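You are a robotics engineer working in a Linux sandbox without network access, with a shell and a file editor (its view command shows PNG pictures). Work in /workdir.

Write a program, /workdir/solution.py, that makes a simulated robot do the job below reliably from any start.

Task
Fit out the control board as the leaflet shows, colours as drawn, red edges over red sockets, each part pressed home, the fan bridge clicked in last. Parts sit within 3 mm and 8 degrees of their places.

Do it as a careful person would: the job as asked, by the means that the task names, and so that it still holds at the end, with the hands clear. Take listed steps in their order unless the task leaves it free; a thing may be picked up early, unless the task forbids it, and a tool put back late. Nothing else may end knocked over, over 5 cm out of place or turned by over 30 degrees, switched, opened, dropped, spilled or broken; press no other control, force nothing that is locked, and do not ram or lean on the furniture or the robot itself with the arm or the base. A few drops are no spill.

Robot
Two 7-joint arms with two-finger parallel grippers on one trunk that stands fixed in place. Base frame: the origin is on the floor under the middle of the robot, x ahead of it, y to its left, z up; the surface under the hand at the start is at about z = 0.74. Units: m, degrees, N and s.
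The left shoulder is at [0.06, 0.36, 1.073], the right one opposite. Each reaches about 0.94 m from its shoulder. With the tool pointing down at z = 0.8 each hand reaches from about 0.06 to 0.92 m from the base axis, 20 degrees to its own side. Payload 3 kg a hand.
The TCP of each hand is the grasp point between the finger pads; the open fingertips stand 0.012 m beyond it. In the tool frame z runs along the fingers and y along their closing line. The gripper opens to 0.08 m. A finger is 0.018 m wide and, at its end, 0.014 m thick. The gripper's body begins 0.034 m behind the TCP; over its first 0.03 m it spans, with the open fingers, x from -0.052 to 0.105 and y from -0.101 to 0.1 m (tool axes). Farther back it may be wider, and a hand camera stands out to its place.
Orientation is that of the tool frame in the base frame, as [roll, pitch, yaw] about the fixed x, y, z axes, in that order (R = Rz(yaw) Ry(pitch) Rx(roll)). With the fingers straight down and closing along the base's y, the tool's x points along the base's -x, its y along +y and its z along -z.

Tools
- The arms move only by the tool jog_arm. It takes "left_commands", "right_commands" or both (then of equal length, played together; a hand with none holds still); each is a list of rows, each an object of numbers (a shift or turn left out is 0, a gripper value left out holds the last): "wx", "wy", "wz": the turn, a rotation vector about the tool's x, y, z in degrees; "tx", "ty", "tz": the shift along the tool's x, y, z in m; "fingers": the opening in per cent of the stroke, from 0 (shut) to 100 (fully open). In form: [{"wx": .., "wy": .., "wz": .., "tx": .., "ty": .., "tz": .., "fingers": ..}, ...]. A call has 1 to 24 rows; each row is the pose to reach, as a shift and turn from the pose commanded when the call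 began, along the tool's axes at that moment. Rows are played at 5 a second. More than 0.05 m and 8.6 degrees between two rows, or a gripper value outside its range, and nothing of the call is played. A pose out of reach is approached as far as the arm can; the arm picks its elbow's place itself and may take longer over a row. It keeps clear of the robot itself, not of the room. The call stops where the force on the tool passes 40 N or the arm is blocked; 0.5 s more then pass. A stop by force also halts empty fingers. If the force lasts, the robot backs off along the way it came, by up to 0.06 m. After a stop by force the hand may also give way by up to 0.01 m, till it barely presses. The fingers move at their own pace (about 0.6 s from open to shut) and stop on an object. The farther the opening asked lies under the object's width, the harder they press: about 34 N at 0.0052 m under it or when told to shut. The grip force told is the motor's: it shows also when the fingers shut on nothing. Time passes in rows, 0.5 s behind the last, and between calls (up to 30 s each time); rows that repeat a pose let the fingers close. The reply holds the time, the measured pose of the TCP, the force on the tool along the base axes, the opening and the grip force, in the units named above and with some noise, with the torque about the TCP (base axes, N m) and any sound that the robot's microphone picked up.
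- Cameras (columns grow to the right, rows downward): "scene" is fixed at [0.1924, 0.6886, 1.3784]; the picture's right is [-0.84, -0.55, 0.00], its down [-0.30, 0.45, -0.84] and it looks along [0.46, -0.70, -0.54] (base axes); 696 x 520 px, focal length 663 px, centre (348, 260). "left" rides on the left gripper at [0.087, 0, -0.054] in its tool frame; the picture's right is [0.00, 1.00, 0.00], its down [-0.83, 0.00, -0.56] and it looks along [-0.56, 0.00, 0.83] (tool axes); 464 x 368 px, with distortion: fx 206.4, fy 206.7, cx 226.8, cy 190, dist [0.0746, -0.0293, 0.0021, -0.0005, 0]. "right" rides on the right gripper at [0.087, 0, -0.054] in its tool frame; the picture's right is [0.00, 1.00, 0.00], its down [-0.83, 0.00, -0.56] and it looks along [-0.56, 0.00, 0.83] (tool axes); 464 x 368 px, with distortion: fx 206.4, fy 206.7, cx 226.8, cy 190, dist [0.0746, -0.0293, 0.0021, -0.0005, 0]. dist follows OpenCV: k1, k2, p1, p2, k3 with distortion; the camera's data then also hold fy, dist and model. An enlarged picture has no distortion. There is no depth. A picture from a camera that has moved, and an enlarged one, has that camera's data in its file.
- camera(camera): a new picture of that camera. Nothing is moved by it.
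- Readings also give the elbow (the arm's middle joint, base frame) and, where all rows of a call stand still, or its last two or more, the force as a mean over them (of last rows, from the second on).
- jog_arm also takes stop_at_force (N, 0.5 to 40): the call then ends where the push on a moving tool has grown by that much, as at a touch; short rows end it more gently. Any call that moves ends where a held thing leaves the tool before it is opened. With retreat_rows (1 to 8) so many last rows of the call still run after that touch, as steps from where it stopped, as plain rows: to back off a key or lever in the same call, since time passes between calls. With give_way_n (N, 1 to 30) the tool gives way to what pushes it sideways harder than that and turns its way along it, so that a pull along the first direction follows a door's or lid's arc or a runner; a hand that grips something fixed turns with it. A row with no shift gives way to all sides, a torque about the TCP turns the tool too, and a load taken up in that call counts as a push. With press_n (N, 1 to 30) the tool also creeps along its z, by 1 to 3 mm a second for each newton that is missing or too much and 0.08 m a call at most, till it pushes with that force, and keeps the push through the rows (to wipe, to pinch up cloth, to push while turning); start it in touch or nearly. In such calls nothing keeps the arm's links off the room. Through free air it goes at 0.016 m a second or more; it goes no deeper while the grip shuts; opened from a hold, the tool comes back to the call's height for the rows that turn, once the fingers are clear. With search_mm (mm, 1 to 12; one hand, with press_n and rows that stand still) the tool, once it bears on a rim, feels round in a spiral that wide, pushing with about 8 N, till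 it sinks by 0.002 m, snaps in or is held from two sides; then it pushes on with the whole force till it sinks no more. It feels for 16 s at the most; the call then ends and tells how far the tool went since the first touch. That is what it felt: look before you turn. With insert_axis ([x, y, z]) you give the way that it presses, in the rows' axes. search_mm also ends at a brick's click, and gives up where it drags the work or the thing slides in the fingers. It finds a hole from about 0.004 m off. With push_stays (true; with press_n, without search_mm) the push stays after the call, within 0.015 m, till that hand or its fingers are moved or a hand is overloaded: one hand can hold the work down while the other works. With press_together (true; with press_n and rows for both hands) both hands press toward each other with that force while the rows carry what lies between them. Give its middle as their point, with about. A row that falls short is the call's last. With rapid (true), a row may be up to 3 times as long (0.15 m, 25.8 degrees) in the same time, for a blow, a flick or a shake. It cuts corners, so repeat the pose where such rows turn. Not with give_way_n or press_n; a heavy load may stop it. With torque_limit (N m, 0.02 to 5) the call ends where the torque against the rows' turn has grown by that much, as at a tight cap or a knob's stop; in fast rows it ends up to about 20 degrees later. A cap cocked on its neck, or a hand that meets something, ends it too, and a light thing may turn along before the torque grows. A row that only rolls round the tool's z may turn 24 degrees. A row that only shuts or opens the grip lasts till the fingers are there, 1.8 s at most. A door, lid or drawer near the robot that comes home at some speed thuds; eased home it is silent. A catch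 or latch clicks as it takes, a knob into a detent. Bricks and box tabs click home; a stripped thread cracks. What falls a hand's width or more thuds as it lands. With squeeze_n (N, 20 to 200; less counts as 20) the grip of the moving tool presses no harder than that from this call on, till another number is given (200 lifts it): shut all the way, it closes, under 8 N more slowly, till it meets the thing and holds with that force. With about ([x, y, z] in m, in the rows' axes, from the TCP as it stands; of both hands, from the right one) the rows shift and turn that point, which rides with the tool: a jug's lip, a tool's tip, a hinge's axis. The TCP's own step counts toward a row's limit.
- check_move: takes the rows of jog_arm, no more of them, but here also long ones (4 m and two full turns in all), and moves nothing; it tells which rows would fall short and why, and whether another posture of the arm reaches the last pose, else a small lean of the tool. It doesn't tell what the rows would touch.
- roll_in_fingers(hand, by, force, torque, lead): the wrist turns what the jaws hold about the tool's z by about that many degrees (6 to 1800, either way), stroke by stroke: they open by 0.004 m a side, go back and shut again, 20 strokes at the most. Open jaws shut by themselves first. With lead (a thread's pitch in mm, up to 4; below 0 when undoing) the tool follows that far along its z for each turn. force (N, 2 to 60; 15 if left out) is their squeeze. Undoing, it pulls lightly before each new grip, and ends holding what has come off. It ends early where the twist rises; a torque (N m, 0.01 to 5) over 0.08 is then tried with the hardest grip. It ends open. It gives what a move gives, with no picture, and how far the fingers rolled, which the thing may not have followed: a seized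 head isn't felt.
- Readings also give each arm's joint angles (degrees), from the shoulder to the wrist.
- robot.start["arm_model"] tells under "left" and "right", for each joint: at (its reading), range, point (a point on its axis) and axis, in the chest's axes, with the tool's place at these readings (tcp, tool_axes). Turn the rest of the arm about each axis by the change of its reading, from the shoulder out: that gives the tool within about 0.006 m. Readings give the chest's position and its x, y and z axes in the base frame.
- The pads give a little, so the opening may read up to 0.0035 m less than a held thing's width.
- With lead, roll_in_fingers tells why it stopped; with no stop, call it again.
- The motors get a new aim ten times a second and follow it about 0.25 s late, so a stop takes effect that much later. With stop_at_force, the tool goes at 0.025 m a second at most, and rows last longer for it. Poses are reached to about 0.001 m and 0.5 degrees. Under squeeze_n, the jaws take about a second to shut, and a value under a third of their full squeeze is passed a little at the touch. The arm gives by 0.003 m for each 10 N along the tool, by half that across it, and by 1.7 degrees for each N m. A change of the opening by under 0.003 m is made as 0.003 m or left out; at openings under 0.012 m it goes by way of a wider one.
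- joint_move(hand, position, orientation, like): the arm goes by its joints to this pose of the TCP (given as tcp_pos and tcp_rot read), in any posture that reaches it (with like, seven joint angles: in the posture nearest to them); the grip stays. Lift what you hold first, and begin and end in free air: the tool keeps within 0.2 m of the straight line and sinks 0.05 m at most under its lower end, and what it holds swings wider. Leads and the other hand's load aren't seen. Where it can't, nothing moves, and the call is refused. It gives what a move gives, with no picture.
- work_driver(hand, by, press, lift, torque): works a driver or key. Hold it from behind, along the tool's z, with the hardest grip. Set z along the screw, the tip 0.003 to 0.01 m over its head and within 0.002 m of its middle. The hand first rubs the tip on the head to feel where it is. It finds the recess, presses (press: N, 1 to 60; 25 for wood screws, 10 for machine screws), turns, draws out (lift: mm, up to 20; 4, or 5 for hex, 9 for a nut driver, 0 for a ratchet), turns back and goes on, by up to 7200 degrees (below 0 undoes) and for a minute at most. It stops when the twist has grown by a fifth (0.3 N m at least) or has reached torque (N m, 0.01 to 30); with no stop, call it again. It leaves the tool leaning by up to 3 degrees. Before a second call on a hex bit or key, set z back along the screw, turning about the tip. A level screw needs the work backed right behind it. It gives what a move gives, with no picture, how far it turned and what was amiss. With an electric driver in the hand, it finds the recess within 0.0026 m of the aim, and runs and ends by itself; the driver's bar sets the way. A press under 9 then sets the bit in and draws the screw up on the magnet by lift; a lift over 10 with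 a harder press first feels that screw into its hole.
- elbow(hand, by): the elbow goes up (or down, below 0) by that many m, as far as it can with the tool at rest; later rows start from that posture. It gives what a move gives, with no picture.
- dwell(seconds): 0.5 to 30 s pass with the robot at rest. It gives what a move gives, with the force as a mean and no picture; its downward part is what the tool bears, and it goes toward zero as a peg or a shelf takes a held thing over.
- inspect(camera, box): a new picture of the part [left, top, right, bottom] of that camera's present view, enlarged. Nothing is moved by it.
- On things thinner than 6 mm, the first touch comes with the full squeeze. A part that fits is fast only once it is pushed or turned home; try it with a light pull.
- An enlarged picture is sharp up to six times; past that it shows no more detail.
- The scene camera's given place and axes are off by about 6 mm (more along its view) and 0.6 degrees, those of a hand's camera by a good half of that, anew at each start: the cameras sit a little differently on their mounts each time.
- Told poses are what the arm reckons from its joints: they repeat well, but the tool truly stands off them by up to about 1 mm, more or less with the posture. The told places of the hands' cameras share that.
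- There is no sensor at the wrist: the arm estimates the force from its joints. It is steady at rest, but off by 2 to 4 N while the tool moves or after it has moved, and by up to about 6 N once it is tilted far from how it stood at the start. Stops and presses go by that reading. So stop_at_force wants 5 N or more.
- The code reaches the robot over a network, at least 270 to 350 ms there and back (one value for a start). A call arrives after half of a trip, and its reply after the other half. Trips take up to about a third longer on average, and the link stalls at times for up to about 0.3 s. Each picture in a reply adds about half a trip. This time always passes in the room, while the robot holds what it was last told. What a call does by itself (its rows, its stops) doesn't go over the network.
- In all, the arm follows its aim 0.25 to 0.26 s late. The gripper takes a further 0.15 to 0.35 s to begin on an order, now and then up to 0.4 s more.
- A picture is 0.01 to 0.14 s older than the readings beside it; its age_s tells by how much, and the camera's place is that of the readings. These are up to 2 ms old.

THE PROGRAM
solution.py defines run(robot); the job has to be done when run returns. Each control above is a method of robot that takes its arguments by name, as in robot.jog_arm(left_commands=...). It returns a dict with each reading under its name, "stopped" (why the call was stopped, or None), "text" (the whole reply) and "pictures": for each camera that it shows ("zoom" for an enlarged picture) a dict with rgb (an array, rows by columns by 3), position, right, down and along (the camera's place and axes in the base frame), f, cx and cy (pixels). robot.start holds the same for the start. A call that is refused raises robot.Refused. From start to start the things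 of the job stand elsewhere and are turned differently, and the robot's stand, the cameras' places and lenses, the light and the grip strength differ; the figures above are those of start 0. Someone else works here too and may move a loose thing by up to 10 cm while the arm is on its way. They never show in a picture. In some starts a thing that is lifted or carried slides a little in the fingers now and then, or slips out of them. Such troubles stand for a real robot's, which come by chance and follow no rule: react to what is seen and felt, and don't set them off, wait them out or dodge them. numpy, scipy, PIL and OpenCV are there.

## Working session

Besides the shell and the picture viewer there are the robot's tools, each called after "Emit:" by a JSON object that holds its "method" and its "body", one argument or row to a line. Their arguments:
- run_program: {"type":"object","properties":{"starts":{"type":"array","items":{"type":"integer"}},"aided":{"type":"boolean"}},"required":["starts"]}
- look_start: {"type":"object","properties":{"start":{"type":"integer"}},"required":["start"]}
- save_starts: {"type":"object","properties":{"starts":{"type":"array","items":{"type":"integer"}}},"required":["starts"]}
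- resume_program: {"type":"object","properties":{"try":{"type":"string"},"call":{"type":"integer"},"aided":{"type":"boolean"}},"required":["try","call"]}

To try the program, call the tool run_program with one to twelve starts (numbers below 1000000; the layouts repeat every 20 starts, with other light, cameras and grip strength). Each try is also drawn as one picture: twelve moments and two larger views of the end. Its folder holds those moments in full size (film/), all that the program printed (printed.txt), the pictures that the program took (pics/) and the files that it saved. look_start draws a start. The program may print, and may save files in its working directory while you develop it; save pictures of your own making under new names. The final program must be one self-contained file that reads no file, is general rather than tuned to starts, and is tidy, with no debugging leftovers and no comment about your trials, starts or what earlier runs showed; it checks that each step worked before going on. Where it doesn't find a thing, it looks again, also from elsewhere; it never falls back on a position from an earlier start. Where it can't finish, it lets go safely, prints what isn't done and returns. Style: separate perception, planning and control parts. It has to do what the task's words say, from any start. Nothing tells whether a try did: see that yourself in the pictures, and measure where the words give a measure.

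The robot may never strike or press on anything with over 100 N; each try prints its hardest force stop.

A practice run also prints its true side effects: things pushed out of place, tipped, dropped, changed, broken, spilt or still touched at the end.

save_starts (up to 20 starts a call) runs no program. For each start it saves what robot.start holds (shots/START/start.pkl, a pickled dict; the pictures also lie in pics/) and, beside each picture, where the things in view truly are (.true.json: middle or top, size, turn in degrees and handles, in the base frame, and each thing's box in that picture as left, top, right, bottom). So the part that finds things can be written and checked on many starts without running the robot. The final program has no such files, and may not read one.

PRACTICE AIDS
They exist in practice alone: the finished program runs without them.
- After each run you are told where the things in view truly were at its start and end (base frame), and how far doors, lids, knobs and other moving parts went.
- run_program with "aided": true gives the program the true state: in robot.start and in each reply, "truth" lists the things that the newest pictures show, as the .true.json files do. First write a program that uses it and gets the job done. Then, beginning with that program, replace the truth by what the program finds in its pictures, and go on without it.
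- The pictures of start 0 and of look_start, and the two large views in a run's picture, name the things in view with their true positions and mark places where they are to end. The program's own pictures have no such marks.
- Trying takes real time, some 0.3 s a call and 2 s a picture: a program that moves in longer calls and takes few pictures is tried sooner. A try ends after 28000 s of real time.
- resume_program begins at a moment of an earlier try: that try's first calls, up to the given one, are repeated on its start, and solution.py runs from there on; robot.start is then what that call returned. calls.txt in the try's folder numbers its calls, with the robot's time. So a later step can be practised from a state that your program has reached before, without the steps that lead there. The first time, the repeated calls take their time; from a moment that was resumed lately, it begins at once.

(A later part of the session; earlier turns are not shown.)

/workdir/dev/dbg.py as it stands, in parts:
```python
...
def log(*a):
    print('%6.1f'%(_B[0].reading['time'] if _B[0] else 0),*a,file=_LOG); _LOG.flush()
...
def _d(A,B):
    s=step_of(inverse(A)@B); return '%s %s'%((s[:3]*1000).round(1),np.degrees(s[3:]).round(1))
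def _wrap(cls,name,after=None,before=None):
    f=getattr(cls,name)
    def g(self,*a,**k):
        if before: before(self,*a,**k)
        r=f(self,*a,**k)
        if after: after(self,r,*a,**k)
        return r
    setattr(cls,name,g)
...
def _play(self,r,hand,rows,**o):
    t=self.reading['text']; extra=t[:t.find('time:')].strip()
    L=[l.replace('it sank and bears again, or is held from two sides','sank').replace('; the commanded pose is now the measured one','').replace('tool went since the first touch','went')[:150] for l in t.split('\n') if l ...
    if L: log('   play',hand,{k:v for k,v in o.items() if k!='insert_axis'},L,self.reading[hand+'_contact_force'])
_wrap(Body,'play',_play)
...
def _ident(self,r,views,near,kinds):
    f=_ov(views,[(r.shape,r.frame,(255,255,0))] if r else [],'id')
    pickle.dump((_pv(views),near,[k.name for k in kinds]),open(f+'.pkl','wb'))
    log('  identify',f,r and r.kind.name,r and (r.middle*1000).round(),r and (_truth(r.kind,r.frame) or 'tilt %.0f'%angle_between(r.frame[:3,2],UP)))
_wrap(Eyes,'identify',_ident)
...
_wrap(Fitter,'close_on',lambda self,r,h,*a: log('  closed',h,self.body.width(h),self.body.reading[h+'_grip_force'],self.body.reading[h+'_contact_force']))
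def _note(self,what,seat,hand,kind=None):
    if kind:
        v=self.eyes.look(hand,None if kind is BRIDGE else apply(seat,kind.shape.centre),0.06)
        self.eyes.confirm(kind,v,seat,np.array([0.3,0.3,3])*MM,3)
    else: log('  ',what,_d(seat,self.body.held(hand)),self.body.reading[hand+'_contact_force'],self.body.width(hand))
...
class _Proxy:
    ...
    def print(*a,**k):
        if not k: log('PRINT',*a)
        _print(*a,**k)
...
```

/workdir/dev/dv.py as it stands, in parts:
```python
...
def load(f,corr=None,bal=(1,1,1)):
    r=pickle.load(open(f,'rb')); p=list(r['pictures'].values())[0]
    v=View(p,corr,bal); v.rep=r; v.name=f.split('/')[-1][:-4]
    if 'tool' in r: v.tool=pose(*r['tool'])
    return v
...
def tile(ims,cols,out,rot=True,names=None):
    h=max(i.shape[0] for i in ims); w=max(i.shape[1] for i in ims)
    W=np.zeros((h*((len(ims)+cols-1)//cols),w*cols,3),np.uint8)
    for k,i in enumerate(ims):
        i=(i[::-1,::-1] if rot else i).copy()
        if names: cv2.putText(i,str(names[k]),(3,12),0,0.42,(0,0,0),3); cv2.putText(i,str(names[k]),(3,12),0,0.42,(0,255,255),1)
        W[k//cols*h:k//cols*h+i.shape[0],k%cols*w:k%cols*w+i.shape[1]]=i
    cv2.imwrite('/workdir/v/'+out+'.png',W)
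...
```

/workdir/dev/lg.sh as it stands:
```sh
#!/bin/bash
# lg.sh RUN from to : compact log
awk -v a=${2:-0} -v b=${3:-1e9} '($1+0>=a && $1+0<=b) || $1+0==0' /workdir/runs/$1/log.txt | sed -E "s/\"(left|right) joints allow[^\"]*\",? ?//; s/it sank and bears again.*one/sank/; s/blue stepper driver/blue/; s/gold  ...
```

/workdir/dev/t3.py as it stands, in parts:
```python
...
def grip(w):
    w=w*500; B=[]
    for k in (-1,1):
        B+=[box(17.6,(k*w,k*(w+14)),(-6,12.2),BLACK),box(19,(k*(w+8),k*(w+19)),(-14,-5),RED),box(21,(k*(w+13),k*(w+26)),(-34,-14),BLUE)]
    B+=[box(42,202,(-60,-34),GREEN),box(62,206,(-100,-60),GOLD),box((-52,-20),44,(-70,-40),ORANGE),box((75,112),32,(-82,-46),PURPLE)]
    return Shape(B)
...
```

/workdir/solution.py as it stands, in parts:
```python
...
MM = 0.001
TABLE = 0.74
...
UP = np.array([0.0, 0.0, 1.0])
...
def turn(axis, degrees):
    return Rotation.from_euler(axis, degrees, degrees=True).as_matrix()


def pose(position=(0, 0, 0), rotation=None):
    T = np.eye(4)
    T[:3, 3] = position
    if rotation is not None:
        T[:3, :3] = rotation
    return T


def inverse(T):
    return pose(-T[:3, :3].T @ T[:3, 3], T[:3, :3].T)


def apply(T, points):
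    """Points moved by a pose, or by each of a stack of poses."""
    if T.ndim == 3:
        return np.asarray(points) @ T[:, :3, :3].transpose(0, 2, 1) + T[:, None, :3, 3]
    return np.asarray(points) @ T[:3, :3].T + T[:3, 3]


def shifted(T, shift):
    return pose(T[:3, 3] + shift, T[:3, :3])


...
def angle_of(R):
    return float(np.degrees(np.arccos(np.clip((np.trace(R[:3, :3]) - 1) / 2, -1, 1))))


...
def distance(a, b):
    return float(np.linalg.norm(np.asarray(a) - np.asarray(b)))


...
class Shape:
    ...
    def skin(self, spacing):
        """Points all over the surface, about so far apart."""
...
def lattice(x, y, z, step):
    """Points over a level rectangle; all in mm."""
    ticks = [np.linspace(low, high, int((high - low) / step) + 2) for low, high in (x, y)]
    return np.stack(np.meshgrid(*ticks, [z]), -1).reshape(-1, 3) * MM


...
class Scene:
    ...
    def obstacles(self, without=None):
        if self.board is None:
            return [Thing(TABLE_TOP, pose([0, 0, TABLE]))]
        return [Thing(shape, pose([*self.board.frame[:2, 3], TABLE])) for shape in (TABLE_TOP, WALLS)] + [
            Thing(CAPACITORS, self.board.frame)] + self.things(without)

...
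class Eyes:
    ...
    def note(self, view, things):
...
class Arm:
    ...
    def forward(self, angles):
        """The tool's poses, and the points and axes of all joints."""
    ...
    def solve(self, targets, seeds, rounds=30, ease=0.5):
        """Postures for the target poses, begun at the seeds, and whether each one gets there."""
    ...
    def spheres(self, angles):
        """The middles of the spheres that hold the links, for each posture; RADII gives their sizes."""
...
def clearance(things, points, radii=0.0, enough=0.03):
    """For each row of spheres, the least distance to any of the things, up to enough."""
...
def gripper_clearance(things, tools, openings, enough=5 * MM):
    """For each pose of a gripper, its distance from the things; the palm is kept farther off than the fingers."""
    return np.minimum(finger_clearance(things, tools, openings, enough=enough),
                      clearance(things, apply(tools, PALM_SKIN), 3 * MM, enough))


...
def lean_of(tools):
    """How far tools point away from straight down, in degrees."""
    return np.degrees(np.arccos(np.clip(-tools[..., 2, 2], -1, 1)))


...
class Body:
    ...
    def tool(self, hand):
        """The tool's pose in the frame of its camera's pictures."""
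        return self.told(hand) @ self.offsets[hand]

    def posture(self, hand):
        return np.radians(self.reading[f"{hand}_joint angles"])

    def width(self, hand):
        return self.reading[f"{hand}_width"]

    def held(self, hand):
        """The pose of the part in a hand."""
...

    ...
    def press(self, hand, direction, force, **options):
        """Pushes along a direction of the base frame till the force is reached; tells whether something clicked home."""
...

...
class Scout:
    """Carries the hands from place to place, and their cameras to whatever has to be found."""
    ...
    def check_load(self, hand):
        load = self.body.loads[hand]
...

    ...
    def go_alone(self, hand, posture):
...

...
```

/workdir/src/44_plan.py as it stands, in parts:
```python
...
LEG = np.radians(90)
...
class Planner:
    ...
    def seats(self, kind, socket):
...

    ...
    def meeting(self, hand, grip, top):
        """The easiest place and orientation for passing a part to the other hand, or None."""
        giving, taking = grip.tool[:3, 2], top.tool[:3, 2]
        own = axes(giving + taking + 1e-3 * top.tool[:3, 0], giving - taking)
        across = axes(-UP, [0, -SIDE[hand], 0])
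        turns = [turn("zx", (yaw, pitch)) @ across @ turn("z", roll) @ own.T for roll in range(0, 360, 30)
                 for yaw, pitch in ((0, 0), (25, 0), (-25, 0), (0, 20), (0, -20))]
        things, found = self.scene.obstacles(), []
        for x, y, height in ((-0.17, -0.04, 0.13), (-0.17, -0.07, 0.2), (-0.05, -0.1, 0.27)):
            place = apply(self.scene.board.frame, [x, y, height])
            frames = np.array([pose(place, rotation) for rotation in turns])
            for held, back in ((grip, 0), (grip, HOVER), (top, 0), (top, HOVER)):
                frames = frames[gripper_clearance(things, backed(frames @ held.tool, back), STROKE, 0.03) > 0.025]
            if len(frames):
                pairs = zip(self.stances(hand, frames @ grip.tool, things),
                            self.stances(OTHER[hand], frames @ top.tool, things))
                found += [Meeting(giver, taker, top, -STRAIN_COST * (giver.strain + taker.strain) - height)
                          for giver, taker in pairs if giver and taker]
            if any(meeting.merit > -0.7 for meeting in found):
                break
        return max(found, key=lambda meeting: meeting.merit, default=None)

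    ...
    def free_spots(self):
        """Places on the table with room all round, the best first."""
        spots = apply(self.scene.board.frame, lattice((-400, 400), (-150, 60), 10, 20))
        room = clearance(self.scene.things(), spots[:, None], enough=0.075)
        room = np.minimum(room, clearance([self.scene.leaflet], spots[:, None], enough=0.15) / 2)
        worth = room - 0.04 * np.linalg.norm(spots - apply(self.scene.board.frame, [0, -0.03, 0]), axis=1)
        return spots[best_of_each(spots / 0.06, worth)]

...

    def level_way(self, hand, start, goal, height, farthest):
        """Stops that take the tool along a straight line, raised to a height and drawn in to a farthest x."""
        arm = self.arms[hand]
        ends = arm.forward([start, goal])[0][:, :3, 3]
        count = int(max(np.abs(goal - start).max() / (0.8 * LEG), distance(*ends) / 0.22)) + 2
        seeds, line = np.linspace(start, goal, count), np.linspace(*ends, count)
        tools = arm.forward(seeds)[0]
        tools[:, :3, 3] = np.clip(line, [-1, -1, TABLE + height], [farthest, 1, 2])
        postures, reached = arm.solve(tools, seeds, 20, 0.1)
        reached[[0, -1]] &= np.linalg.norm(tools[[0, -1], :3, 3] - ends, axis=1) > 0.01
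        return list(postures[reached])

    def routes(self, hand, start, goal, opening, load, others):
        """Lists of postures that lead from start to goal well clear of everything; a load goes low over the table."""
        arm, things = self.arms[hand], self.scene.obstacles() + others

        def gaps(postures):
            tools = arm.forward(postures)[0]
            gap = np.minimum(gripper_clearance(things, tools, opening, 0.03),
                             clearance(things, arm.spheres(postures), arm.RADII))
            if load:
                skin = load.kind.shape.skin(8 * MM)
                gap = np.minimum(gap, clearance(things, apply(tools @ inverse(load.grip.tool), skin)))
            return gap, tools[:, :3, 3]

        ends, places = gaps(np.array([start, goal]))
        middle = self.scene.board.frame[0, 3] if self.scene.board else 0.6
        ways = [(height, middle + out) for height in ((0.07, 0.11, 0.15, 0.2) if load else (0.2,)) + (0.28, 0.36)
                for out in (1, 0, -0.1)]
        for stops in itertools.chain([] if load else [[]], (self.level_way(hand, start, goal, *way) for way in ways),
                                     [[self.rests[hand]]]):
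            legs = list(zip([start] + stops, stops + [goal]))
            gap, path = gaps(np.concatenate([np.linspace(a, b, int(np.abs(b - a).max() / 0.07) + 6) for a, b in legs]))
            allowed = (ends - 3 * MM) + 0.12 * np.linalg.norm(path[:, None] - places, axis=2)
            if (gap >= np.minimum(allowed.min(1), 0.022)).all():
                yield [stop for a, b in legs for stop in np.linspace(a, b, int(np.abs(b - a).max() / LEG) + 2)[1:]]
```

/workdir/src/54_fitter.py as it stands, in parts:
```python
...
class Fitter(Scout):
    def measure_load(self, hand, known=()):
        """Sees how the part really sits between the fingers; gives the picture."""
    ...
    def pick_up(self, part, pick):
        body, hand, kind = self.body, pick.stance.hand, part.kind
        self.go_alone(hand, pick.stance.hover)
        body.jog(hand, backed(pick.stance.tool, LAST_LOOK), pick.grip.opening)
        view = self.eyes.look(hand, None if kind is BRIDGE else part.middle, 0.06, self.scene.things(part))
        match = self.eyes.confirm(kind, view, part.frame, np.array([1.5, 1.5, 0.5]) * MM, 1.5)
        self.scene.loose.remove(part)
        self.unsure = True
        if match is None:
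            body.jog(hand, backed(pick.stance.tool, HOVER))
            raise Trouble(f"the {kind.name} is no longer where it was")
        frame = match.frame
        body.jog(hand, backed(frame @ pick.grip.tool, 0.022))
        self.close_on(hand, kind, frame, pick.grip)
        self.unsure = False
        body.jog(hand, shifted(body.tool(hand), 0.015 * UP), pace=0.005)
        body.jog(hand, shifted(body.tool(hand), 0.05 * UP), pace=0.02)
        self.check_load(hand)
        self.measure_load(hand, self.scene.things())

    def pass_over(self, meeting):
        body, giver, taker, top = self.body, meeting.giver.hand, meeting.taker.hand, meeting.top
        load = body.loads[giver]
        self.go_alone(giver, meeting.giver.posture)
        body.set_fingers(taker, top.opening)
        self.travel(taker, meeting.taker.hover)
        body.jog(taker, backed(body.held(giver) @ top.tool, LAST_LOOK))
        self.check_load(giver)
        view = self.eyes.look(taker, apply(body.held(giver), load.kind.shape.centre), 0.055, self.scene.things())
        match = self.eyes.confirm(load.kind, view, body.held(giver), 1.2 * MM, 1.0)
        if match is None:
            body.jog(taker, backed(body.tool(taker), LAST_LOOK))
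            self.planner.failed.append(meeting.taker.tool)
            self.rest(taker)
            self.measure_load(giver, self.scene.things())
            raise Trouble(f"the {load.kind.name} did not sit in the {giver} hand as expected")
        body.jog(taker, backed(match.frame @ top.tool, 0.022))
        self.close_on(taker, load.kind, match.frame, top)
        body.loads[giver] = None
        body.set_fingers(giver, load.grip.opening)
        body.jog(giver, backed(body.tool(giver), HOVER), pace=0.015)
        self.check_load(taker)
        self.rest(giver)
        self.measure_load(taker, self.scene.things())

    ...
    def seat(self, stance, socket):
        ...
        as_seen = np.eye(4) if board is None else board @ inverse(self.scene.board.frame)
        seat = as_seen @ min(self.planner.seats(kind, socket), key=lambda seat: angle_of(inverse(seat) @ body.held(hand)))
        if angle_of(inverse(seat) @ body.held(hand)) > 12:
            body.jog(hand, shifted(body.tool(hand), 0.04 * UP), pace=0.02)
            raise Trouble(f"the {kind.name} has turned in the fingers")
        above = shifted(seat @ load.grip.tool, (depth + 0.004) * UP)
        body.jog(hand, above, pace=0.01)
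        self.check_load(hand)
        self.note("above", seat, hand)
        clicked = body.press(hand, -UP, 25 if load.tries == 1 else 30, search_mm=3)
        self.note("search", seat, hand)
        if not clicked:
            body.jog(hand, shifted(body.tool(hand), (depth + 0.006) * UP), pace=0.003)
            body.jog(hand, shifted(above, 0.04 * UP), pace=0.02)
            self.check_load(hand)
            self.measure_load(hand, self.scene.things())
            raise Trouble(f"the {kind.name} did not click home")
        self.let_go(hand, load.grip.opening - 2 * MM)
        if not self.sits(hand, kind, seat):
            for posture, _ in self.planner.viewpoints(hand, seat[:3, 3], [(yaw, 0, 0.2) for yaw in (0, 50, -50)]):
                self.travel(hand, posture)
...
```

```bash
cd /workdir; for r in runs/01[0-6]_*; do [ -f $r/log.txt ] && grep -n -E "left the tool|slipped" $r/log.txt | while IFS=: read n rest; do echo "$r $(echo $rest | cut -c1-150)"; done; done | head -50; echo; dev/lg.sh 016_start12 0 420 170 | grep -v "conf OK\|identify\|board o" | tail -25
```

```text
runs/015_start8 242.5 swing left False 64 [ 0. 34. 6. 117. 70. 82. -122.] stopped (left hand): the held thing left the tool; the commanded pose is now the measured on
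runs/015_start8 242.5 PRINT trouble: the blue stepper driver slipped out of the fingers
runs/015_start8 257.0 play left {} ["left joints allow a turn about the tool's z of: [70.0, -350.0]", 'head pan, tilt: [-6.2, 51.3]', 'stopped in row 3 (left hand): t
runs/015_start8 257.0 PRINT trouble: the blue stepper driver slipped out of the fingers
runs/016_start12 229.4 swing right False 14 [ 17. 26. 12. 111. 27. 57. -46.] stopped (right hand): the held thing left the tool; the commanded pose is now the measured
runs/016_start12 229.4 PRINT the blue stepper driver slipped out of the fingers; trying again
runs/016_start4 595.3 play left {} ['stopped in row 3 (left hand): the held thing left the tool'] [0.2, -0.8, -0.7]
runs/016_start4 595.3 PRINT the terminal plug slipped out of the fingers; trying again
runs/016_start4 718.2 swing left False 1 [ 3. 22. 5. 135. 68. 76. 54.] stopped (left hand): the held thing left the tool; the commanded pose is now the measured one
runs/016_start4 718.2 PRINT the terminal plug slipped out of the fingers; trying again
runs/016_start7 623.5 swing left False 25 [ 33. 25. 18. 121. 13. 42. -110.] stopped (left hand): the held thing left the tool; the commanded pose is now the measured 
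runs/016_start7 623.5 PRINT the relay slipped out of the fingers; trying again

  33.5 calib left [1.7 0.1 1.4] [ 0.2 -0.4 -0.2]
  57.6 calib right [ 0.7 -2.2  5. ] [-0.1 -0.2 -0.1]
  61.7 sockets [0, 1, 3, 2, 4, 5, 6, 7, 9, 8, 10, 11] [636.18 -50.15 740.  ]
  61.7 SURVEY 0
 204.0 surveyed; missing [] holders 2 leaflet [ 15. 183.   0.]
 204.0 PICK blue right w23.0 lean1 own105 m0.16 at [6.8 0.  3.4] close [ 0. -1.  0.]
 222.0   closed right 0.0223 32.3 [-0.1, 0.0, 0.6]
 224.9   hand OK o016 s0.82 c0.78 [ 0.7  0.2 -0.5] [-0.3  0.6  0.1] T err [ 1.2 -0.4 -0.6] tilt 106/106
 224.9 PASS right top w12.8 tip6.4 close[1. 0. 0.] m1.00 z0.87
 229.4    swing right False 14 [ 17.  26.  12. 111.  27.  57. -46.] stopped (right hand): the held thing left the tool; the commanded pose is now the measured one
 229.4 PRINT the blue slipped out of the fingers; trying again
 229.4 SURVEY 1
 229.4    swing ['heard: thud, thud']
 368.2 surveyed; missing ['blue'] holders 2 leaflet [ 13. 182.   0.]
 368.2 PICK blue right w23.0 lean1 own105 m0.16 at [5.3 0.  3.8] close [ 0. -1.  0.]
 387.1   closed right 0.0226 31.9 [0.1, -0.5, 0.1]
 390.0   hand OK o027 s0.78 c0.77 [ 0.7  0.5 -0.3] [-1.6  0.5 -0.8] T err [1.4 0.6 0.1] tilt 106/106
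 390.0 PASS right top w12.8 tip6.4 close[1. 0. 0.] m1.00 z0.87
 415.7   closed left 0.0113 32.0 [0.2, 0.9, 0.6]
```

```bash
cd /workdir; ls runs/016_start12 | head -20; sed -n 1,6p runs/016_start12/calls.txt | cut -c1-200; cat runs/016_start12/printed.txt | head
```

```text
calls.txt
film
film.png
log.txt
o001_board.jpg
o002_id.jpg
o002_id.pkl
o003_id.jpg
o003_id.pkl
o004_id.jpg
o004_id.pkl
o005_id.jpg
o005_id.pkl
o006_id.jpg
o006_id.pkl
o007_id.jpg
o007_id.pkl
o008_id.jpg
o008_id.pkl
o009_id.jpg
1 3.4 s joint_move
2 5.5 s joint_move
3 8.2 s joint_move
4 8.6 s camera
5 12.3 s joint_move
6 15.7 s joint_move
the blue stepper driver slipped out of the fingers; trying again
the blue stepper driver did not click home; trying again
no blue stepper driver is within reach; trying again
no blue stepper driver is within reach; trying again
no blue stepper driver is within reach; trying again
no blue stepper driver is within reach; trying again
no blue stepper driver is within reach; trying again
no blue stepper driver is within reach; trying again
no blue stepper driver is within reach; trying again
no blue stepper driver is within reach; trying again
```

```bash
cd /workdir; grep -n "identify" runs/016_start12/log.txt | head -14 | cut -c1-150; awk '$2>203 && $2<232' runs/016_start12/calls.txt; for r in 015_start8 016_start4 016_start7; do grep -E -B6 "left the tool" runs/$r/log.txt | grep -E "closed|left the tool|PASS|SEAT" | cut -c1-110; done
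```

```text
6:  92.7   identify o002_id fan bridge [ 674. -312.  763.] T err [ 1.2 -0.8  0.1] tilt 0/0
7: 100.2   identify o003_id None None None
8: 109.2   identify o004_id terminal plug [432. -58. 747.] T err [ 1.4 -0.1  0.2] tilt 90/90
9: 115.5   identify o005_id firmware stick [ 525. -345.  766.] T err [ 1.4 -0.7  0.2] tilt 0/0
10: 124.6   identify o006_id blue stepper driver [ 484. -174.  749.] T err [ 1.8 -0.2  0.5] tilt 106/106
11: 135.8   identify o007_id blue stepper driver [ 519. -457.  749.] T err [ 1.5 -0.5  0.4] tilt 106/106
12: 150.2   identify o008_id red fuse [ 582. -293.  756.] T err [ 1.7  0.2 -0.3] tilt 0/0
13: 157.8   identify o009_id yellow fuse [ 526. -241.  756.] T err [ 1.  -0.5 -0.2] tilt 0/0
14: 167.8   identify o010_id radio module [483. -97. 750.] T err [ 1.5 -1.  -0.2] tilt 0/0
15: 179.8   identify o011_id relay [703. 310. 751.] T err [ 1.9  0.1 -0.4] tilt 90/91
16: 188.0   identify o012_id blue stepper driver [704. 102. 749.] T err [ 1.  -0.3  0.3] tilt 106/106
17: 196.3   identify o013_id terminal plug [493.  37. 747.] T err [ 0.8 -0.2  0.2] tilt 90/90
18: 204.0   identify o014_id gold stepper driver [489. 132. 750.] T err [ 1.8 -0.4  0.5] tilt 106/107
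30: 277.4   identify o017_id None None None
104 204.0 s joint_move
105 204.4 s inspect
106 212.5 s joint_move
107 215.2 s joint_move
108 216.8 s jog_arm
109 217.1 s inspect
110 218.6 s jog_arm
111 220.3 s jog_arm
112 222.0 s jog_arm
113 223.4 s jog_arm
114 224.9 s jog_arm
115 225.2 s inspect
116 227.6 s joint_move
117 229.4 s joint_move
 233.6 PASS left top w12.8 tip6.4 close[1. 0. 0.] m1.00 z0.88
 242.5    swing left False 64 [   0.   34.    6.  117.   70.   82. -122.] stopped (left hand): the held thing 
 254.2   closed left 0.0223 32.1 [0.4, -0.4, 3.6]
 257.0    play left {} ["left joints allow a turn about the tool's z of: [70.0, -350.0]", 'head pan, tilt: [-6
 592.1   closed left 0.0148 29.3 [-0.4, -0.3, 0.4]
 595.3    play left {} ['stopped in row 3 (left hand): the held thing left the tool'] [0.2, -0.8, -0.7]
 709.8   closed left 0.0144 29.2 [0.3, -0.6, -1.1]
 712.7 PASS left top w15.6 tip8.8 close[-1.  0.  0.] m0.58 z0.87
 718.2    swing left False 1 [  3.  22.   5. 135.  68.  76.  54.] stopped (left hand): the held thing left the
 617.7   closed left 0.0212 42.3 [-1.0, 0.0, -0.9]
 620.6 PASS left top w22.1 tip16.8 close[1. 0. 0.] m0.86 z0.88
 623.5    swing left False 25 [  33.   25.   18.  121.   13.   42. -110.] stopped (left hand): the held thing 
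```

View /workdir/start0/pics/000_scene.png

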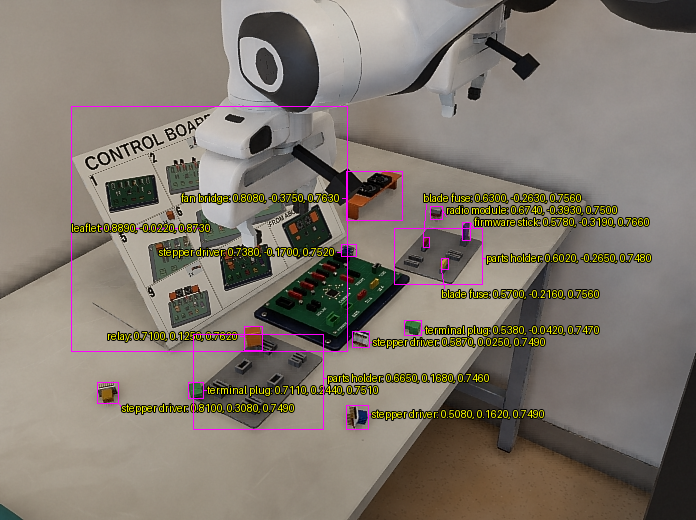

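```bash
cd /workdir; cat dev/t12.py; cat dev/o12.txt | head -40; ls data/1 | head -60
```

```text
from dv import *
from multiprocessing import Pool
cal0=pickle.load(open('calib0.pkl','rb')); P=pickle.load(open('parts.pkl','rb')); KN={k.name:k for k in STEPS}
def yaw(T): return np.degrees(np.arctan2(T[1,0],T[0,0]))
def world(s):
    st=pickle.load(open(f'../shots/{s}/start.pkl','rb')); chest=pose(st['chest position'],np.transpose(st['chest axes']))
    arms={h:Arm(st['arm_model'][h],chest) for h in HANDS}
    T=list(pickle.load(open(f'../data/{s}/truth.pkl','rb')).values()); tr=[t for t in T if t['name']=='leaflet'][0]
    B=cal0[s,'right'][1]; sc=Scene(Thing(board_shape((RED,GOLD)),pose([*B[:2,3],TABLE],turn('z',yaw(B)))),Thing(LEAFLET,pose([*tr['centre'][:2],0.74],turn('z',tr['yaw']))@pose([0,-0.0975,0])@LEAFLET_LEAN))
    for h in HANDS:
        t=[t for t in T if t['name']=='parts holder' and (t['size'][2]<0.015)==(h=='left')][0]
        sc.holders.append(Thing(holder_shape(h),pose([*t['centre'][:2],TABLE],turn('z',t['yaw']))))
    for r in P:
        if r[0]==s:
            k=KN[r[2]]; F=r[8]; low=apply(F,k.shape.corners)[:,2].min()-TABLE
            if low<0.003: F=shifted(F,[0,0,-low])
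            sc.loose.append(part_at(k,F))
    return arms,sc
SOCK=[0,1,3,2,4,5,6,7,9,8,10,11]
def desc(p,part):
    g=p.grip; return f'{p.stance.hand[0]} w{g.width*1000:.0f} lean{lean_of(p.stance.tool):.0f} own{lean_of(g.tool):.0f} m{g.merit:.2f} st{p.stance.strain:.1f}'
def one(s):
    arms,sc=world(s); pl=Planner(arms,sc); out=[]
    for k,n in zip(STEPS,SOCK):
        part=[p for p in sc.loose if p.kind is k][0]; t0=time.time(); o=f'{s:2d} {k.name[:12]:12s} tilt{angle_between(part.frame[:3,2],UP):4.0f} '
        p=pl.direct_pick(part,n)
        if p: o+='DIRECT '+desc(p,part)
        else:
            p=pl.passing_pick(part,n)
            if p:
                sc.loose.remove(part); m=pl.handover(p.stance.hand,k,p.grip,n); sc.loose.append(part)
                o+='PASS '+desc(p,part)+f' | top w{m.top.width*1000:.0f} ax{np.abs(m.top.tool[:3,1]).argmax()} tip{(m.top.tool[2,3]-FINGERTIP)*1000:.1f} m{m.top.merit:.2f} z{m.giver.tool[2,3]:.2f} st{m.giver.strain:.1f},{m.taker.strain:.1f}'
            else:
                o+='NONE at %s'%(apply(inverse(sc.board.frame),part.middle).round(3).tolist()); p=pl.any_pick(part)
                if p:
                    o+=' ANY '+desc(p,part)+' close %s'%p.grip.tool[:3,1]; sc.loose.remove(part); st=pl.putting_down(p.stance.hand,k,p.grip); sc.loose.append(part)
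                    if st:
                        part.frame=st.tool@inverse(p.grip.tool); q=pl.pick(part,n); o+=' -> %s tilt %.0f then %.2f'%(apply(inverse(sc.board.frame),part.middle),angle_between(part.frame[:3,2],UP),q.merit if q else -9)
        out.append(o+' t%.1f'%(time.time()-t0)); sc.loose.remove(part); sc.seated.append(part_at(k,sc.socket(n)))
    return out
if __name__=='__main__':
    for oo in Pool(2).map(one,eval(sys.argv[1])): print('\n'.join(oo))
 0 blue stepper tilt 106 PASS l w23 lean1 own105 m0.19 st0.2 | top w13 ax0 tip6.4 m1.00 z0.88 st0.4,0.6 t1.6
 0 blue stepper tilt 106 NONE at [-0.073, -0.098, 0.009] ANY l w13 lean1 own105 m-0.18 st0.3 close [ 0. -1.  0.] -> [-0.15 -0.15  0.01] tilt 103 then 0.05 t1.7
 0 blue stepper tilt  59 NONE at [0.119, 0.055, 0.012] ANY r w23 lean22 own50 m-1.42 st0.3 close [-0.12 -0.93 -0.34] -> [-0.09 -0.15  0.01] tilt 87 then -0.02 t1.5
 0 gold stepper tilt 106 PASS l w23 lean1 own105 m-0.14 st0.3 | top w13 ax1 tip10.9 m0.63 z0.87 st0.4,0.6 t1.4
 0 radio module tilt   0 DIRECT r w18 lean0 own0 m0.82 st0.2 t0.5
 0 relay        tilt   1 DIRECT l w22 lean1 own0 m1.00 st0.2 t1.5
 0 terminal plu tilt  91 PASS l w16 lean1 own90 m-0.34 st0.1 | top w14 ax1 tip8.8 m0.60 z0.88 st0.3,0.6 t1.1
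 0 terminal plu tilt  90 PASS r w16 lean0 own90 m-0.03 st0.4 | top w14 ax1 tip8.8 m0.60 z0.87 st0.5,0.4 t0.9
 0 yellow fuse  tilt   0 DIRECT r w5 lean0 own0 m0.92 st0.1 t1.0
 0 red fuse     tilt   1 DIRECT r w5 lean1 own0 m0.94 st0.1 t1.0
 0 firmware sti tilt   0 DIRECT r w17 lean0 own0 m1.00 st0.1 t1.3
 0 fan bridge   tilt   0 DIRECT r w42 lean0 own0 m1.00 st0.3 t1.7
 1 blue stepper tilt 105 NONE at [-0.225, -0.062, 0.009] t0.9
 1 blue stepper tilt 107 NONE at [-0.154, 0.104, 0.01] ANY l w24 lean17 own96 m-0.81 st0.4 close [ 0.25 -0.9   0.34] -> [0.2  0.02 0.01] tilt 103 then 0.03 t2.1
 1 blue stepper tilt 106 PASS r w23 lean1 own105 m0.18 st0.4 | top w13 ax0 tip6.4 m1.00 z0.87 st0.5,0.7 t1.4
 1 gold stepper tilt 107 PASS r w23 lean17 own90 m0.08 st0.6 | top w13 ax1 tip9.4 m0.88 z0.87 st0.4,0.4 t0.8
 1 radio module tilt   1 DIRECT r w18 lean1 own0 m0.82 st0.3 t0.5
 1 relay        tilt  90 PASS l w22 lean0 own90 m0.78 st0.1 | top w22 ax0 tip16.8 m0.86 z0.88 st0.5,0.4 t2.8
 1 terminal plu tilt  90 NONE at [-0.208, 0.081, 0.007] ANY l w16 lean15 own75 m0.83 st0.3 close [1. 0. 0.] -> [0.2  0.02 0.01] tilt 90 then -0.05 t2.5
 1 terminal plu tilt  90 PASS l w16 lean0 own90 m-0.04 st0.4 | top w14 ax1 tip8.8 m0.60 z0.87 st0.4,0.5 t1.0
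 1 yellow fuse  tilt   1 DIRECT r w5 lean1 own0 m0.92 st1.3 t0.9
 1 red fuse     tilt   0 DIRECT r w5 lean0 own0 m0.92 st0.4 t0.8
 1 firmware sti tilt   1 DIRECT r w17 lean1 own0 m1.00 st0.9 t1.2
 1 fan bridge   tilt   0 DIRECT r w42 lean15 own15 m0.72 st0.3 t0.6
 2 blue stepper tilt 106 NONE at [-0.19, 0.102, 0.009] ANY l w13 lean31 own75 m0.19 st0.6 close [ 0. -1.  0.] -> [-0.13 -0.15  0.01] tilt 103 then 0.12 t2.8
 2 blue stepper tilt 107 PASS r w23 lean28 own135 m-0.23 st0.4 | top w13 ax1 tip10.9 m0.77 z0.87 st0.7,0.6 t0.8
 2 blue stepper tilt 107 NONE at [0.326, -0.066, 0.013] ANY r w23 lean2 own105 m0.40 st0.2 close [0. 1. 0.] -> [ 0.09 -0.15  0.01] tilt 103 then 0.07 t3.5
 2 gold stepper tilt 106 PASS l w23 lean16 own90 m0.09 st0.3 | top w13 ax1 tip9.4 m0.88 z0.87 st0.2,0.6 t0.7
 2 radio module tilt  24 DIRECT r w16 lean24 own0 m0.71 st0.4 t0.3
 2 relay        tilt  90 PASS r w22 lean0 own90 m0.78 st0.3 | top w22 ax0 tip16.8 m0.86 z0.88 st0.4,0.4 t2.8
 2 terminal plu tilt  90 PASS l w16 lean0 own90 m-0.03 st0.2 | top w14 ax1 tip8.8 m0.60 z0.87 st0.4,0.5 t0.9
 2 terminal plu tilt  90 PASS l w16 lean0 own90 m-0.02 st0.3 | top w14 ax1 tip8.8 m0.60 z0.87 st0.4,0.5 t0.9
 2 yellow fuse  tilt   0 DIRECT r w5 lean0 own0 m0.99 st0.1 t0.9
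 2 red fuse     tilt   0 DIRECT r w5 lean0 own0 m0.95 st0.1 t0.9
 2 firmware sti tilt   0 DIRECT r w17 lean0 own0 m1.00 st0.1 t1.2
 2 fan bridge   tilt   0 DIRECT r w42 lean0 own0 m1.00 st0.2 t0.7
 3 blue stepper tilt 107 PASS l w23 lean2 own105 m0.20 st0.2 | top w13 ax0 tip6.4 m1.00 z0.88 st0.4,0.6 t1.6
 3 blue stepper tilt 107 PASS r w23 lean17 own90 m0.08 st0.3 | top w13 ax1 tip9.4 m0.88 z0.87 st0.5,0.3 t0.8
 3 blue stepper tilt 107 PASS r w23 lean2 own105 m0.19 st0.2 | top w13 ax0 tip6.4 m1.00 z0.87 st0.5,0.7 t1.4
 3 gold stepper tilt  63 NONE at [0.025, 0.085, 0.012] ANY r w23 lean12 own75 m0.29 st0.4 close [0. 1. 0.] -> [ 0.17 -0.15  0.01] tilt 103 then 0.06 t2.0
calls.txt
film
film.png
first.pkl
first_right.png
left_board0.pkl
left_board0_zoom.png
left_board1.pkl
left_board1_zoom.png
left_board2.pkl
left_board2_zoom.png
left_leaf.pkl
left_leaf_zoom.png
left_mid.pkl
left_mid_left.png
left_own100.pkl
left_own100_zoom.png
left_own15.pkl
left_own15_zoom.png
left_own50.pkl
left_own50_zoom.png
left_side0.pkl
left_side0_left.png
left_side0a.pkl
left_side0a_zoom.png
left_side0b.pkl
left_side0b_zoom.png
left_side1.pkl
left_side1_left.png
left_side1a.pkl
left_side1a_zoom.png
left_side1b.pkl
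left_side1b_zoom.png
p00_0.pkl
p00_0_zoom.png
p00_1.pkl
p00_1_zoom.png
p01_0.pkl
p01_0_zoom.png
p01_1.pkl
p01_1_zoom.png
p02_0.pkl
p02_0_zoom.png
p02_1.pkl
p02_1_zoom.png
p03_0.pkl
p03_0_zoom.png
p03_1.pkl
p03_1_zoom.png
p04_0.pkl
p04_0_zoom.png
p04_1.pkl
p04_1_zoom.png
p05_0.pkl
p05_0_zoom.png
p05_1.pkl
p05_1_zoom.png
p06_0.pkl
p06_0_zoom.png
p06_1.pkl
```

```bash
cd /workdir; for r in runs/016_*; do grep -E "SEAT|  search |press_n" $r/log.txt | awk '/SEAT/{s=$4} /press_n/{c=($0 ~ /snap/)?"click":"NO"} / search /{ $1="";$2=""; print s,c,$0}'; done | grep -E "NO|^11 " | cut -c1-140
```

```text
1 NO   [ 0. -0.2 -0.7] [0.1 1.4 0.1] [-0.7, 0.6, -0.9] 0.0122
0 NO   [-0.8 -0.4 2.4] [0.9 1. 0.4] [2.6, -3.6, -0.2] 0.0112
11 click   [-0.3 -0.2 -0.1] [ 0.5 -0. 0.3] [-2.7, 1.8, -0.8] 0.0409
11 NO   [ 0.4 0.2 -0.3] [-0.1 0. 2.3] [1.3, 0.2, 3.7] 0.041
11 NO   [-0. 0. 0.1] [-0.2 -0.2 -0.7] [1.2, -0.2, 0.9] 0.0408
11 click   [-0.1 0. -0.6] [-0.6 -0.2 -0.3] [-1.5, -1.1, 0.3] 0.0408
10 NO   [ 0.6 -2.6 -2.4] [-0.9 0.2 0.2] [0.0, -0.3, 0.2] 0.0163
10 NO   [ 0.8 -2. -1.9] [-0.8 -0.4 -0.5] [-3.3, 1.0, 8.5] 0.0163
10 NO   [ 5.2 -2.9 9.2] [ 1.6 -0.3 0.4] [-2.3, -0.9, 3.5] 0.0163
11 NO   [-0.5 -0.4 -0.1] [-0.3 -0.4 -0.1] [0.1, -0.2, 2.6] 0.0408
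11 click   [-0.4 0.3 -1.6] [ 0.2 -0.2 0.5] [-0.9, -1.6, -1.6] 0.0408
1 NO   [ 2.8 -0.5 1.7] [ 0.5 1. -0.2] [1.1, 0.0, 1.2] 0.0122
11 click   [-0.8 -0.1 -0.9] [-0.3 -0.9 -0.2] [-0.1, -1.2, 1.7] 0.0409
1 NO   [ 2.4 -0.1 0.3] [ 1.3 0.9 -0.5] [1.8, 0.0, -1.2] 0.012
6 NO   [ 0.9 -1.4 3.5] [2.1 0.4 0.1] [3.1, 0.0, -0.7] 0.0132
11 NO   [-0.4 -0.2 -0.5] [-0.3 0.3 0. ] [0.5, -0.2, -0.5] 0.0394
11 click   [-0.1 0.2 -1.4] [-0.5 -0.2 0.1] [-2.4, 0.1, 1.1] 0.0394
```

```bash
cd /workdir; cp -r src /tmp/src_c; python3 - <<'E'
import re
def sub(f,a,b,n=1):
    s=open(f).read(); assert s.count(a)>=1,(f,a); open(f,'w').write(s.replace(a,b) if n==0 else s.replace(a,b,n))
f='src/54_fitter.py'
sub(f,'''        self.note("above", seat, hand)
        clicked = body.press(hand, -UP, 25 if load.tries == 1 else 30, search_mm=3)
        self.note("search", seat, hand)
''','''        clicked = body.press(hand, -UP, 25 if load.tries == 1 else 30, search_mm=3)
        if not clicked and distance(body.held(hand)[:3, 3], seat[:3, 3]) < 3 * MM:
            clicked = body.press(hand, -UP, 30)
''')
sub(f,'shifted(body.tool(hand), 0.05 * UP), pace=0.02)\n        self.check_load(hand)\n        self.measure_load(hand, self.scene.things())\n\n    def pass_over','shifted(body.tool(hand), 0.025 * UP), pace=0.013)\n        self.check_load(hand)\n        self.measure_load(hand, self.scene.things())\n\n    def pass_over')
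sub(f,'''        self.go_alone(giver, meeting.giver.posture)
''','''        for posture in self.planner.beneath(meeting.giver, body.posture(giver), load) + [meeting.giver.posture]:
            self.go_alone(giver, posture)
''')
f='src/44_plan.py'
sub(f,'''    def level_way(self, hand, start, goal, height, farthest):
        """Stops that take the tool along a straight line, raised to a height and drawn in to a farthest x."""
        arm = self.arms[hand]
        ends = arm.forward([start, goal])[0][:, :3, 3]
        count = int(max(np.abs(goal - start).max() / (0.8 * LEG), distance(*ends) / 0.22)) + 2
        seeds, line = np.linspace(start, goal, count), np.linspace(*ends, count)
        tools = arm.forward(seeds)[0]
        tools[:, :3, 3] = np.clip(line, [-1, -1, TABLE + height], [farthest, 1, 2])
''','''    def gaps(self, hand, postures, opening, load, things):
        """For each posture, how far the arm, its gripper and its load are from the things."""
        arm = self.arms[hand]
        tools = arm.forward(postures)[0]
        gaps = np.minimum(gripper_clearance(things, tools, opening, 0.03), clearance(things, arm.spheres(postures), arm.RADII))
        if load is None:
            return gaps
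        return np.minimum(gaps, clearance(things, apply(tools @ inverse(load.grip.tool), load.kind.shape.skin(8 * MM))))

    def beneath(self, goal, start, load):
        """The posture, if any, that holds a load low under a stance, leaning as it does at the start."""
        arm = self.arms[goal.hand]
        now = arm.forward(start)[0][0]
        for height in (0.05, 0.07, 0.09) if lean_of(now) < 65 else ():
            tools = np.array([pose([*goal.tool[:2, 3], TABLE + height], turn("z", yaw) @ now[:3, :3])
                              for yaw in range(-120, 121, 20)])
            postures, reached = arm.solve(tools, np.tile(start, (len(tools), 1)))
            reached &= self.gaps(goal.hand, postures, load.grip.width, load, self.scene.obstacles()) > 0.02
            if reached.any():
                return [min(postures[reached], key=lambda posture: distance(posture, start) + distance(posture, goal.posture))]
        return []

    def level_way(self, hand, start, goal, height, nearest, farthest):
        """Stops that take the tool along a straight line, raised to a height and kept between two values of x."""
        arm = self.arms[hand]
        ends = arm.forward([start, goal])[0][:, :3, 3]
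        count = int(max(np.abs(goal - start).max() / (0.8 * LEG), distance(*ends) / 0.18)) + 2
        seeds, line = np.linspace(start, goal, count), np.linspace(*ends, count)
        tools = arm.forward(seeds)[0]
        tools[:, :3, 3] = np.clip(line, [nearest, -1, TABLE + height], [farthest, 1, 2])
''')
s=open(f).read()
i=s.index('    def routes(')
s=s[:i]+'''    def routes(self, hand, start, goal, opening, load, others):
        """Lists of postures that lead from start to goal well clear of everything.

        A load goes low over the table and away from its edge, so that it stays within reach if it falls.
        """
        arm, things = self.arms[hand], self.scene.obstacles() + others
        ends, places = self.gaps(hand, np.array([start, goal]), opening, load, things), arm.forward([start, goal])[0][:, :3, 3]
        middle = self.scene.board.frame[0, 3] if self.scene.board else 0.6
        ways = [(height, middle - 0.1 if load else 0, middle + out)
                for height in ((0.05, 0.07, 0.09, 0.12, 0.15) if load else ()) + (0.2, 0.28, 0.36) for out in (1, 0, -0.1)]
        for stops in itertools.chain([] if load else [[]], (self.level_way(hand, start, goal, *way) for way in ways),
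                                     [[self.rests[hand]]]):
            legs = list(zip([start] + stops, stops + [goal]))
            path = np.concatenate([np.linspace(a, b, int(np.abs(b - a).max() / 0.07) + 6) for a, b in legs])
            allowed = ends - 3 * MM + 0.12 * np.linalg.norm(arm.forward(path)[0][:, None, :3, 3] - places, axis=2)
            if (self.gaps(hand, path, opening, load, things) >= np.minimum(allowed.min(1), 0.022)).all():
                yield [stop for a, b in legs for stop in np.linspace(a, b, int(np.abs(b - a).max() / LEG) + 2)[1:]]
'''
open(f,'w').write(s)
sub(f,'lattice((-400, 400), (-150, 60), 10, 20)','lattice((-400, 400), (-130, 70), 10, 20)')
sub(f,'apply(self.scene.board.frame, [0, -0.03, 0]), axis=1)','apply(self.scene.board.frame, [0, -0.01, 0]), axis=1)')
sub(f,'for x, y, height in ((-0.17, -0.04, 0.13), (-0.17, -0.07, 0.2), (-0.05, -0.1, 0.27)):','for x, y, height in ((-0.18, 0, 0.11), (-0.17, -0.04, 0.13), (-0.17, -0.07, 0.2), (-0.05, -0.1, 0.27)):')
f='dev/dbg.py'
s=open(f).read()
i=s.index('def _note('); j=s.index('_K={')
s=s[:i]+'''_F=[None]; _SEAT=[None]
_wrap(Scout,'__init__',lambda self,r,*a: _F.__setitem__(0,self))
_wrap(Fitter,'seat',None,lambda self,s,n,*a: _SEAT.__setitem__(0,n))
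def _press(self,r,hand,d,force,**o):
    if self.loads[hand]:
        seat=min(_F[0].planner.seats(self.loads[hand].kind,_SEAT[0]),key=lambda T:angle_of(inverse(T)@self.held(hand)))
        log('  press','CLICK' if r else 'NOCLICK',force,list(o),_d(seat,self.held(hand)),self.width(hand))
_wrap(Body,'press',_press)
def _where(hand): return (apply(inverse(_F[0].scene.board.frame),_B[0].tool(hand)[:3,3])*1000).round()
_cl=Scout.check_load
def _check(self,hand):
    try: _cl(self,hand)
    except Trouble: log('  SLIP at',_where(hand)); raise
Scout.check_load=_check
_sw=Body.swing
def _swing2(self,hand,p):
    a,t=self.tool(hand),self.reading['time']; r=_sw(self,hand,p)
    if self.loads[hand]: print('%6.1f'%self.reading['time'],hand,_where(hand),'%.0f mm %.0f deg %.1f s'%(distance(a[:3,3],self.tool(hand)[:3,3])*1000,angle_of(inverse(a)@self.tool(hand)),self.reading['time']-t),file=_CL,flush=True)
    return r
_CL=open('carry.txt','w'); Body.swing=_swing2
'''+s[j:]
s=s.replace("r and (r.middle*1000).round(),","r and (apply(inverse(self.scene.board.frame),r.middle)*1000).round(),")
s=s.replace("    if L: log('   play'","    if L and 'press_n' not in o: log('   play'")
open(f,'w').write(s)
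E
dev/build.sh dev/dbg.py; python3 -c "import ast;ast.parse(open('solution.py').read())"; cd dev; cat dv.py | head -20; python3 t12.py "[3,6]" | cut -c1-150
```

```text
import pickle,glob,sys,time
from sol import *
np.set_printoptions(precision=2,suppress=True,linewidth=200)
def load(f,corr=None,bal=(1,1,1)):
    r=pickle.load(open(f,'rb')); p=list(r['pictures'].values())[0]
    v=View(p,corr,bal); v.rep=r; v.name=f.split('/')[-1][:-4]
    if 'tool' in r: v.tool=pose(*r['tool'])
    return v
def img(v): return np.clip(v.rgb[:,:,::-1]*255,0,255).astype(np.uint8).copy()
def rect(v,T,xr,yr,z,s=5,grid=10):
    xs=np.arange(xr[0],xr[1],1/s); ys=np.arange(yr[1],yr[0],-1/s)
    P=np.stack(list(np.meshgrid(xs,ys))+[np.full((len(ys),len(xs)),z)],-1)*MM
    im=cv2.remap(img(v),v.pixels(P,T).astype(np.float32),None,cv2.INTER_CUBIC)
    o=im.copy()
    for x in np.arange(np.ceil(xr[0]/grid)*grid,xr[1],grid):
        u=int((x-xr[0])*s); cv2.line(o,(u,0),(u,len(ys)),(255,255,0),1); cv2.putText(im,'%d'%x,(u,10),0,0.35,(0,255,255),1)
    for y in np.arange(np.ceil(yr[0]/grid)*grid,yr[1],grid):
        u=int((yr[1]-y)*s); cv2.line(o,(0,u),(len(xs),u),(255,255,0),1); cv2.putText(im,'%d'%y,(0,u),0,0.35,(0,255,255),1)
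    return cv2.addWeighted(im,0.75,o,0.25,0)
def overlay(v,items,s=1.5,im=None,col=(255,255,0)):
 3 blue stepper tilt 107 PASS l w23 lean2 own105 m0.20 st0.2 | top w13 ax0 tip6.4 m1.00 z0.86 st0.4,0.6 t1.7
 3 blue stepper tilt 107 PASS r w23 lean17 own90 m0.08 st0.3 | top w13 ax1 tip9.4 m0.88 z0.85 st0.6,0.3 t0.8
 3 blue stepper tilt 107 PASS r w23 lean2 own105 m0.19 st0.2 | top w13 ax0 tip6.4 m1.00 z0.86 st0.6,0.7 t1.5
 3 gold stepper tilt  63 NONE at [0.025, 0.085, 0.012] ANY r w23 lean12 own75 m0.29 st0.4 close [0. 1. 0.] -> [ 0.17 -0.13  0.01] tilt 103 then 0.06 t
 3 radio module tilt   0 DIRECT r w18 lean0 own0 m0.82 st0.3 t0.6
 3 relay        tilt  91 PASS r w22 lean1 own90 m0.79 st0.3 | top w22 ax0 tip16.8 m0.86 z0.86 st0.6,0.3 t2.8
 3 terminal plu tilt  90 PASS l w16 lean0 own90 m-0.02 st0.3 | top w14 ax1 tip8.8 m0.60 z0.85 st0.3,0.8 t1.2
 3 terminal plu tilt  90 PASS r w16 lean0 own90 m-0.01 st0.3 | top w16 ax0 tip8.8 m0.58 z0.85 st0.5,0.8 t1.1
 3 yellow fuse  tilt   0 DIRECT r w5 lean0 own0 m0.99 st0.1 t1.1
 3 red fuse     tilt   1 DIRECT r w5 lean1 own0 m0.92 st0.1 t1.0
 3 firmware sti tilt   0 DIRECT r w17 lean0 own0 m1.00 st0.1 t1.4
 3 fan bridge   tilt   0 DIRECT r w42 lean0 own0 m1.00 st0.2 t1.7
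 6 blue stepper tilt 107 PASS l w23 lean2 own105 m0.20 st0.2 | top w13 ax0 tip6.4 m1.00 z0.86 st0.5,0.5 t1.6
 6 blue stepper tilt 106 NONE at [-0.026, 0.096, 0.009] ANY r w23 lean0 own106 m-1.44 st0.2 close [-0.14  0.87 -0.47] -> [-0.38 -0.06  0.01] tilt 103 
 6 blue stepper tilt 107 PASS r w23 lean2 own105 m0.18 st0.5 | top w13 ax0 tip6.4 m1.00 z0.86 st0.5,0.8 t1.3
 6 gold stepper tilt 117 PASS l w23 lean27 own90 m0.03 st0.4 | top w13 ax1 tip9.4 m0.88 z0.85 st0.2,0.6 t1.0
 6 radio module tilt   0 DIRECT r w18 lean0 own0 m0.82 st1.0 t0.6
 6 relay        tilt  90 PASS r w22 lean0 own90 m0.78 st0.3 | top w22 ax0 tip16.8 m0.86 z0.86 st0.4,0.4 t2.8
 6 terminal plu tilt  90 PASS l w16 lean0 own90 m-0.05 st0.3 | top w14 ax1 tip8.8 m0.60 z0.85 st0.3,0.8 t1.0
 6 terminal plu tilt  90 PASS r w16 lean0 own90 m-0.01 st0.3 | top w14 ax1 tip8.8 m0.60 z0.85 st0.4,0.8 t0.9
 6 yellow fuse  tilt   0 DIRECT r w5 lean0 own0 m0.96 st0.2 t1.1
 6 red fuse     tilt   1 DIRECT r w5 lean1 own0 m0.92 st0.2 t1.0
 6 firmware sti tilt   0 DIRECT r w17 lean0 own0 m1.00 st0.1 t1.4
 6 fan bridge   tilt   0 DIRECT r w42 lean0 own0 m1.00 st0.1 t1.8
```

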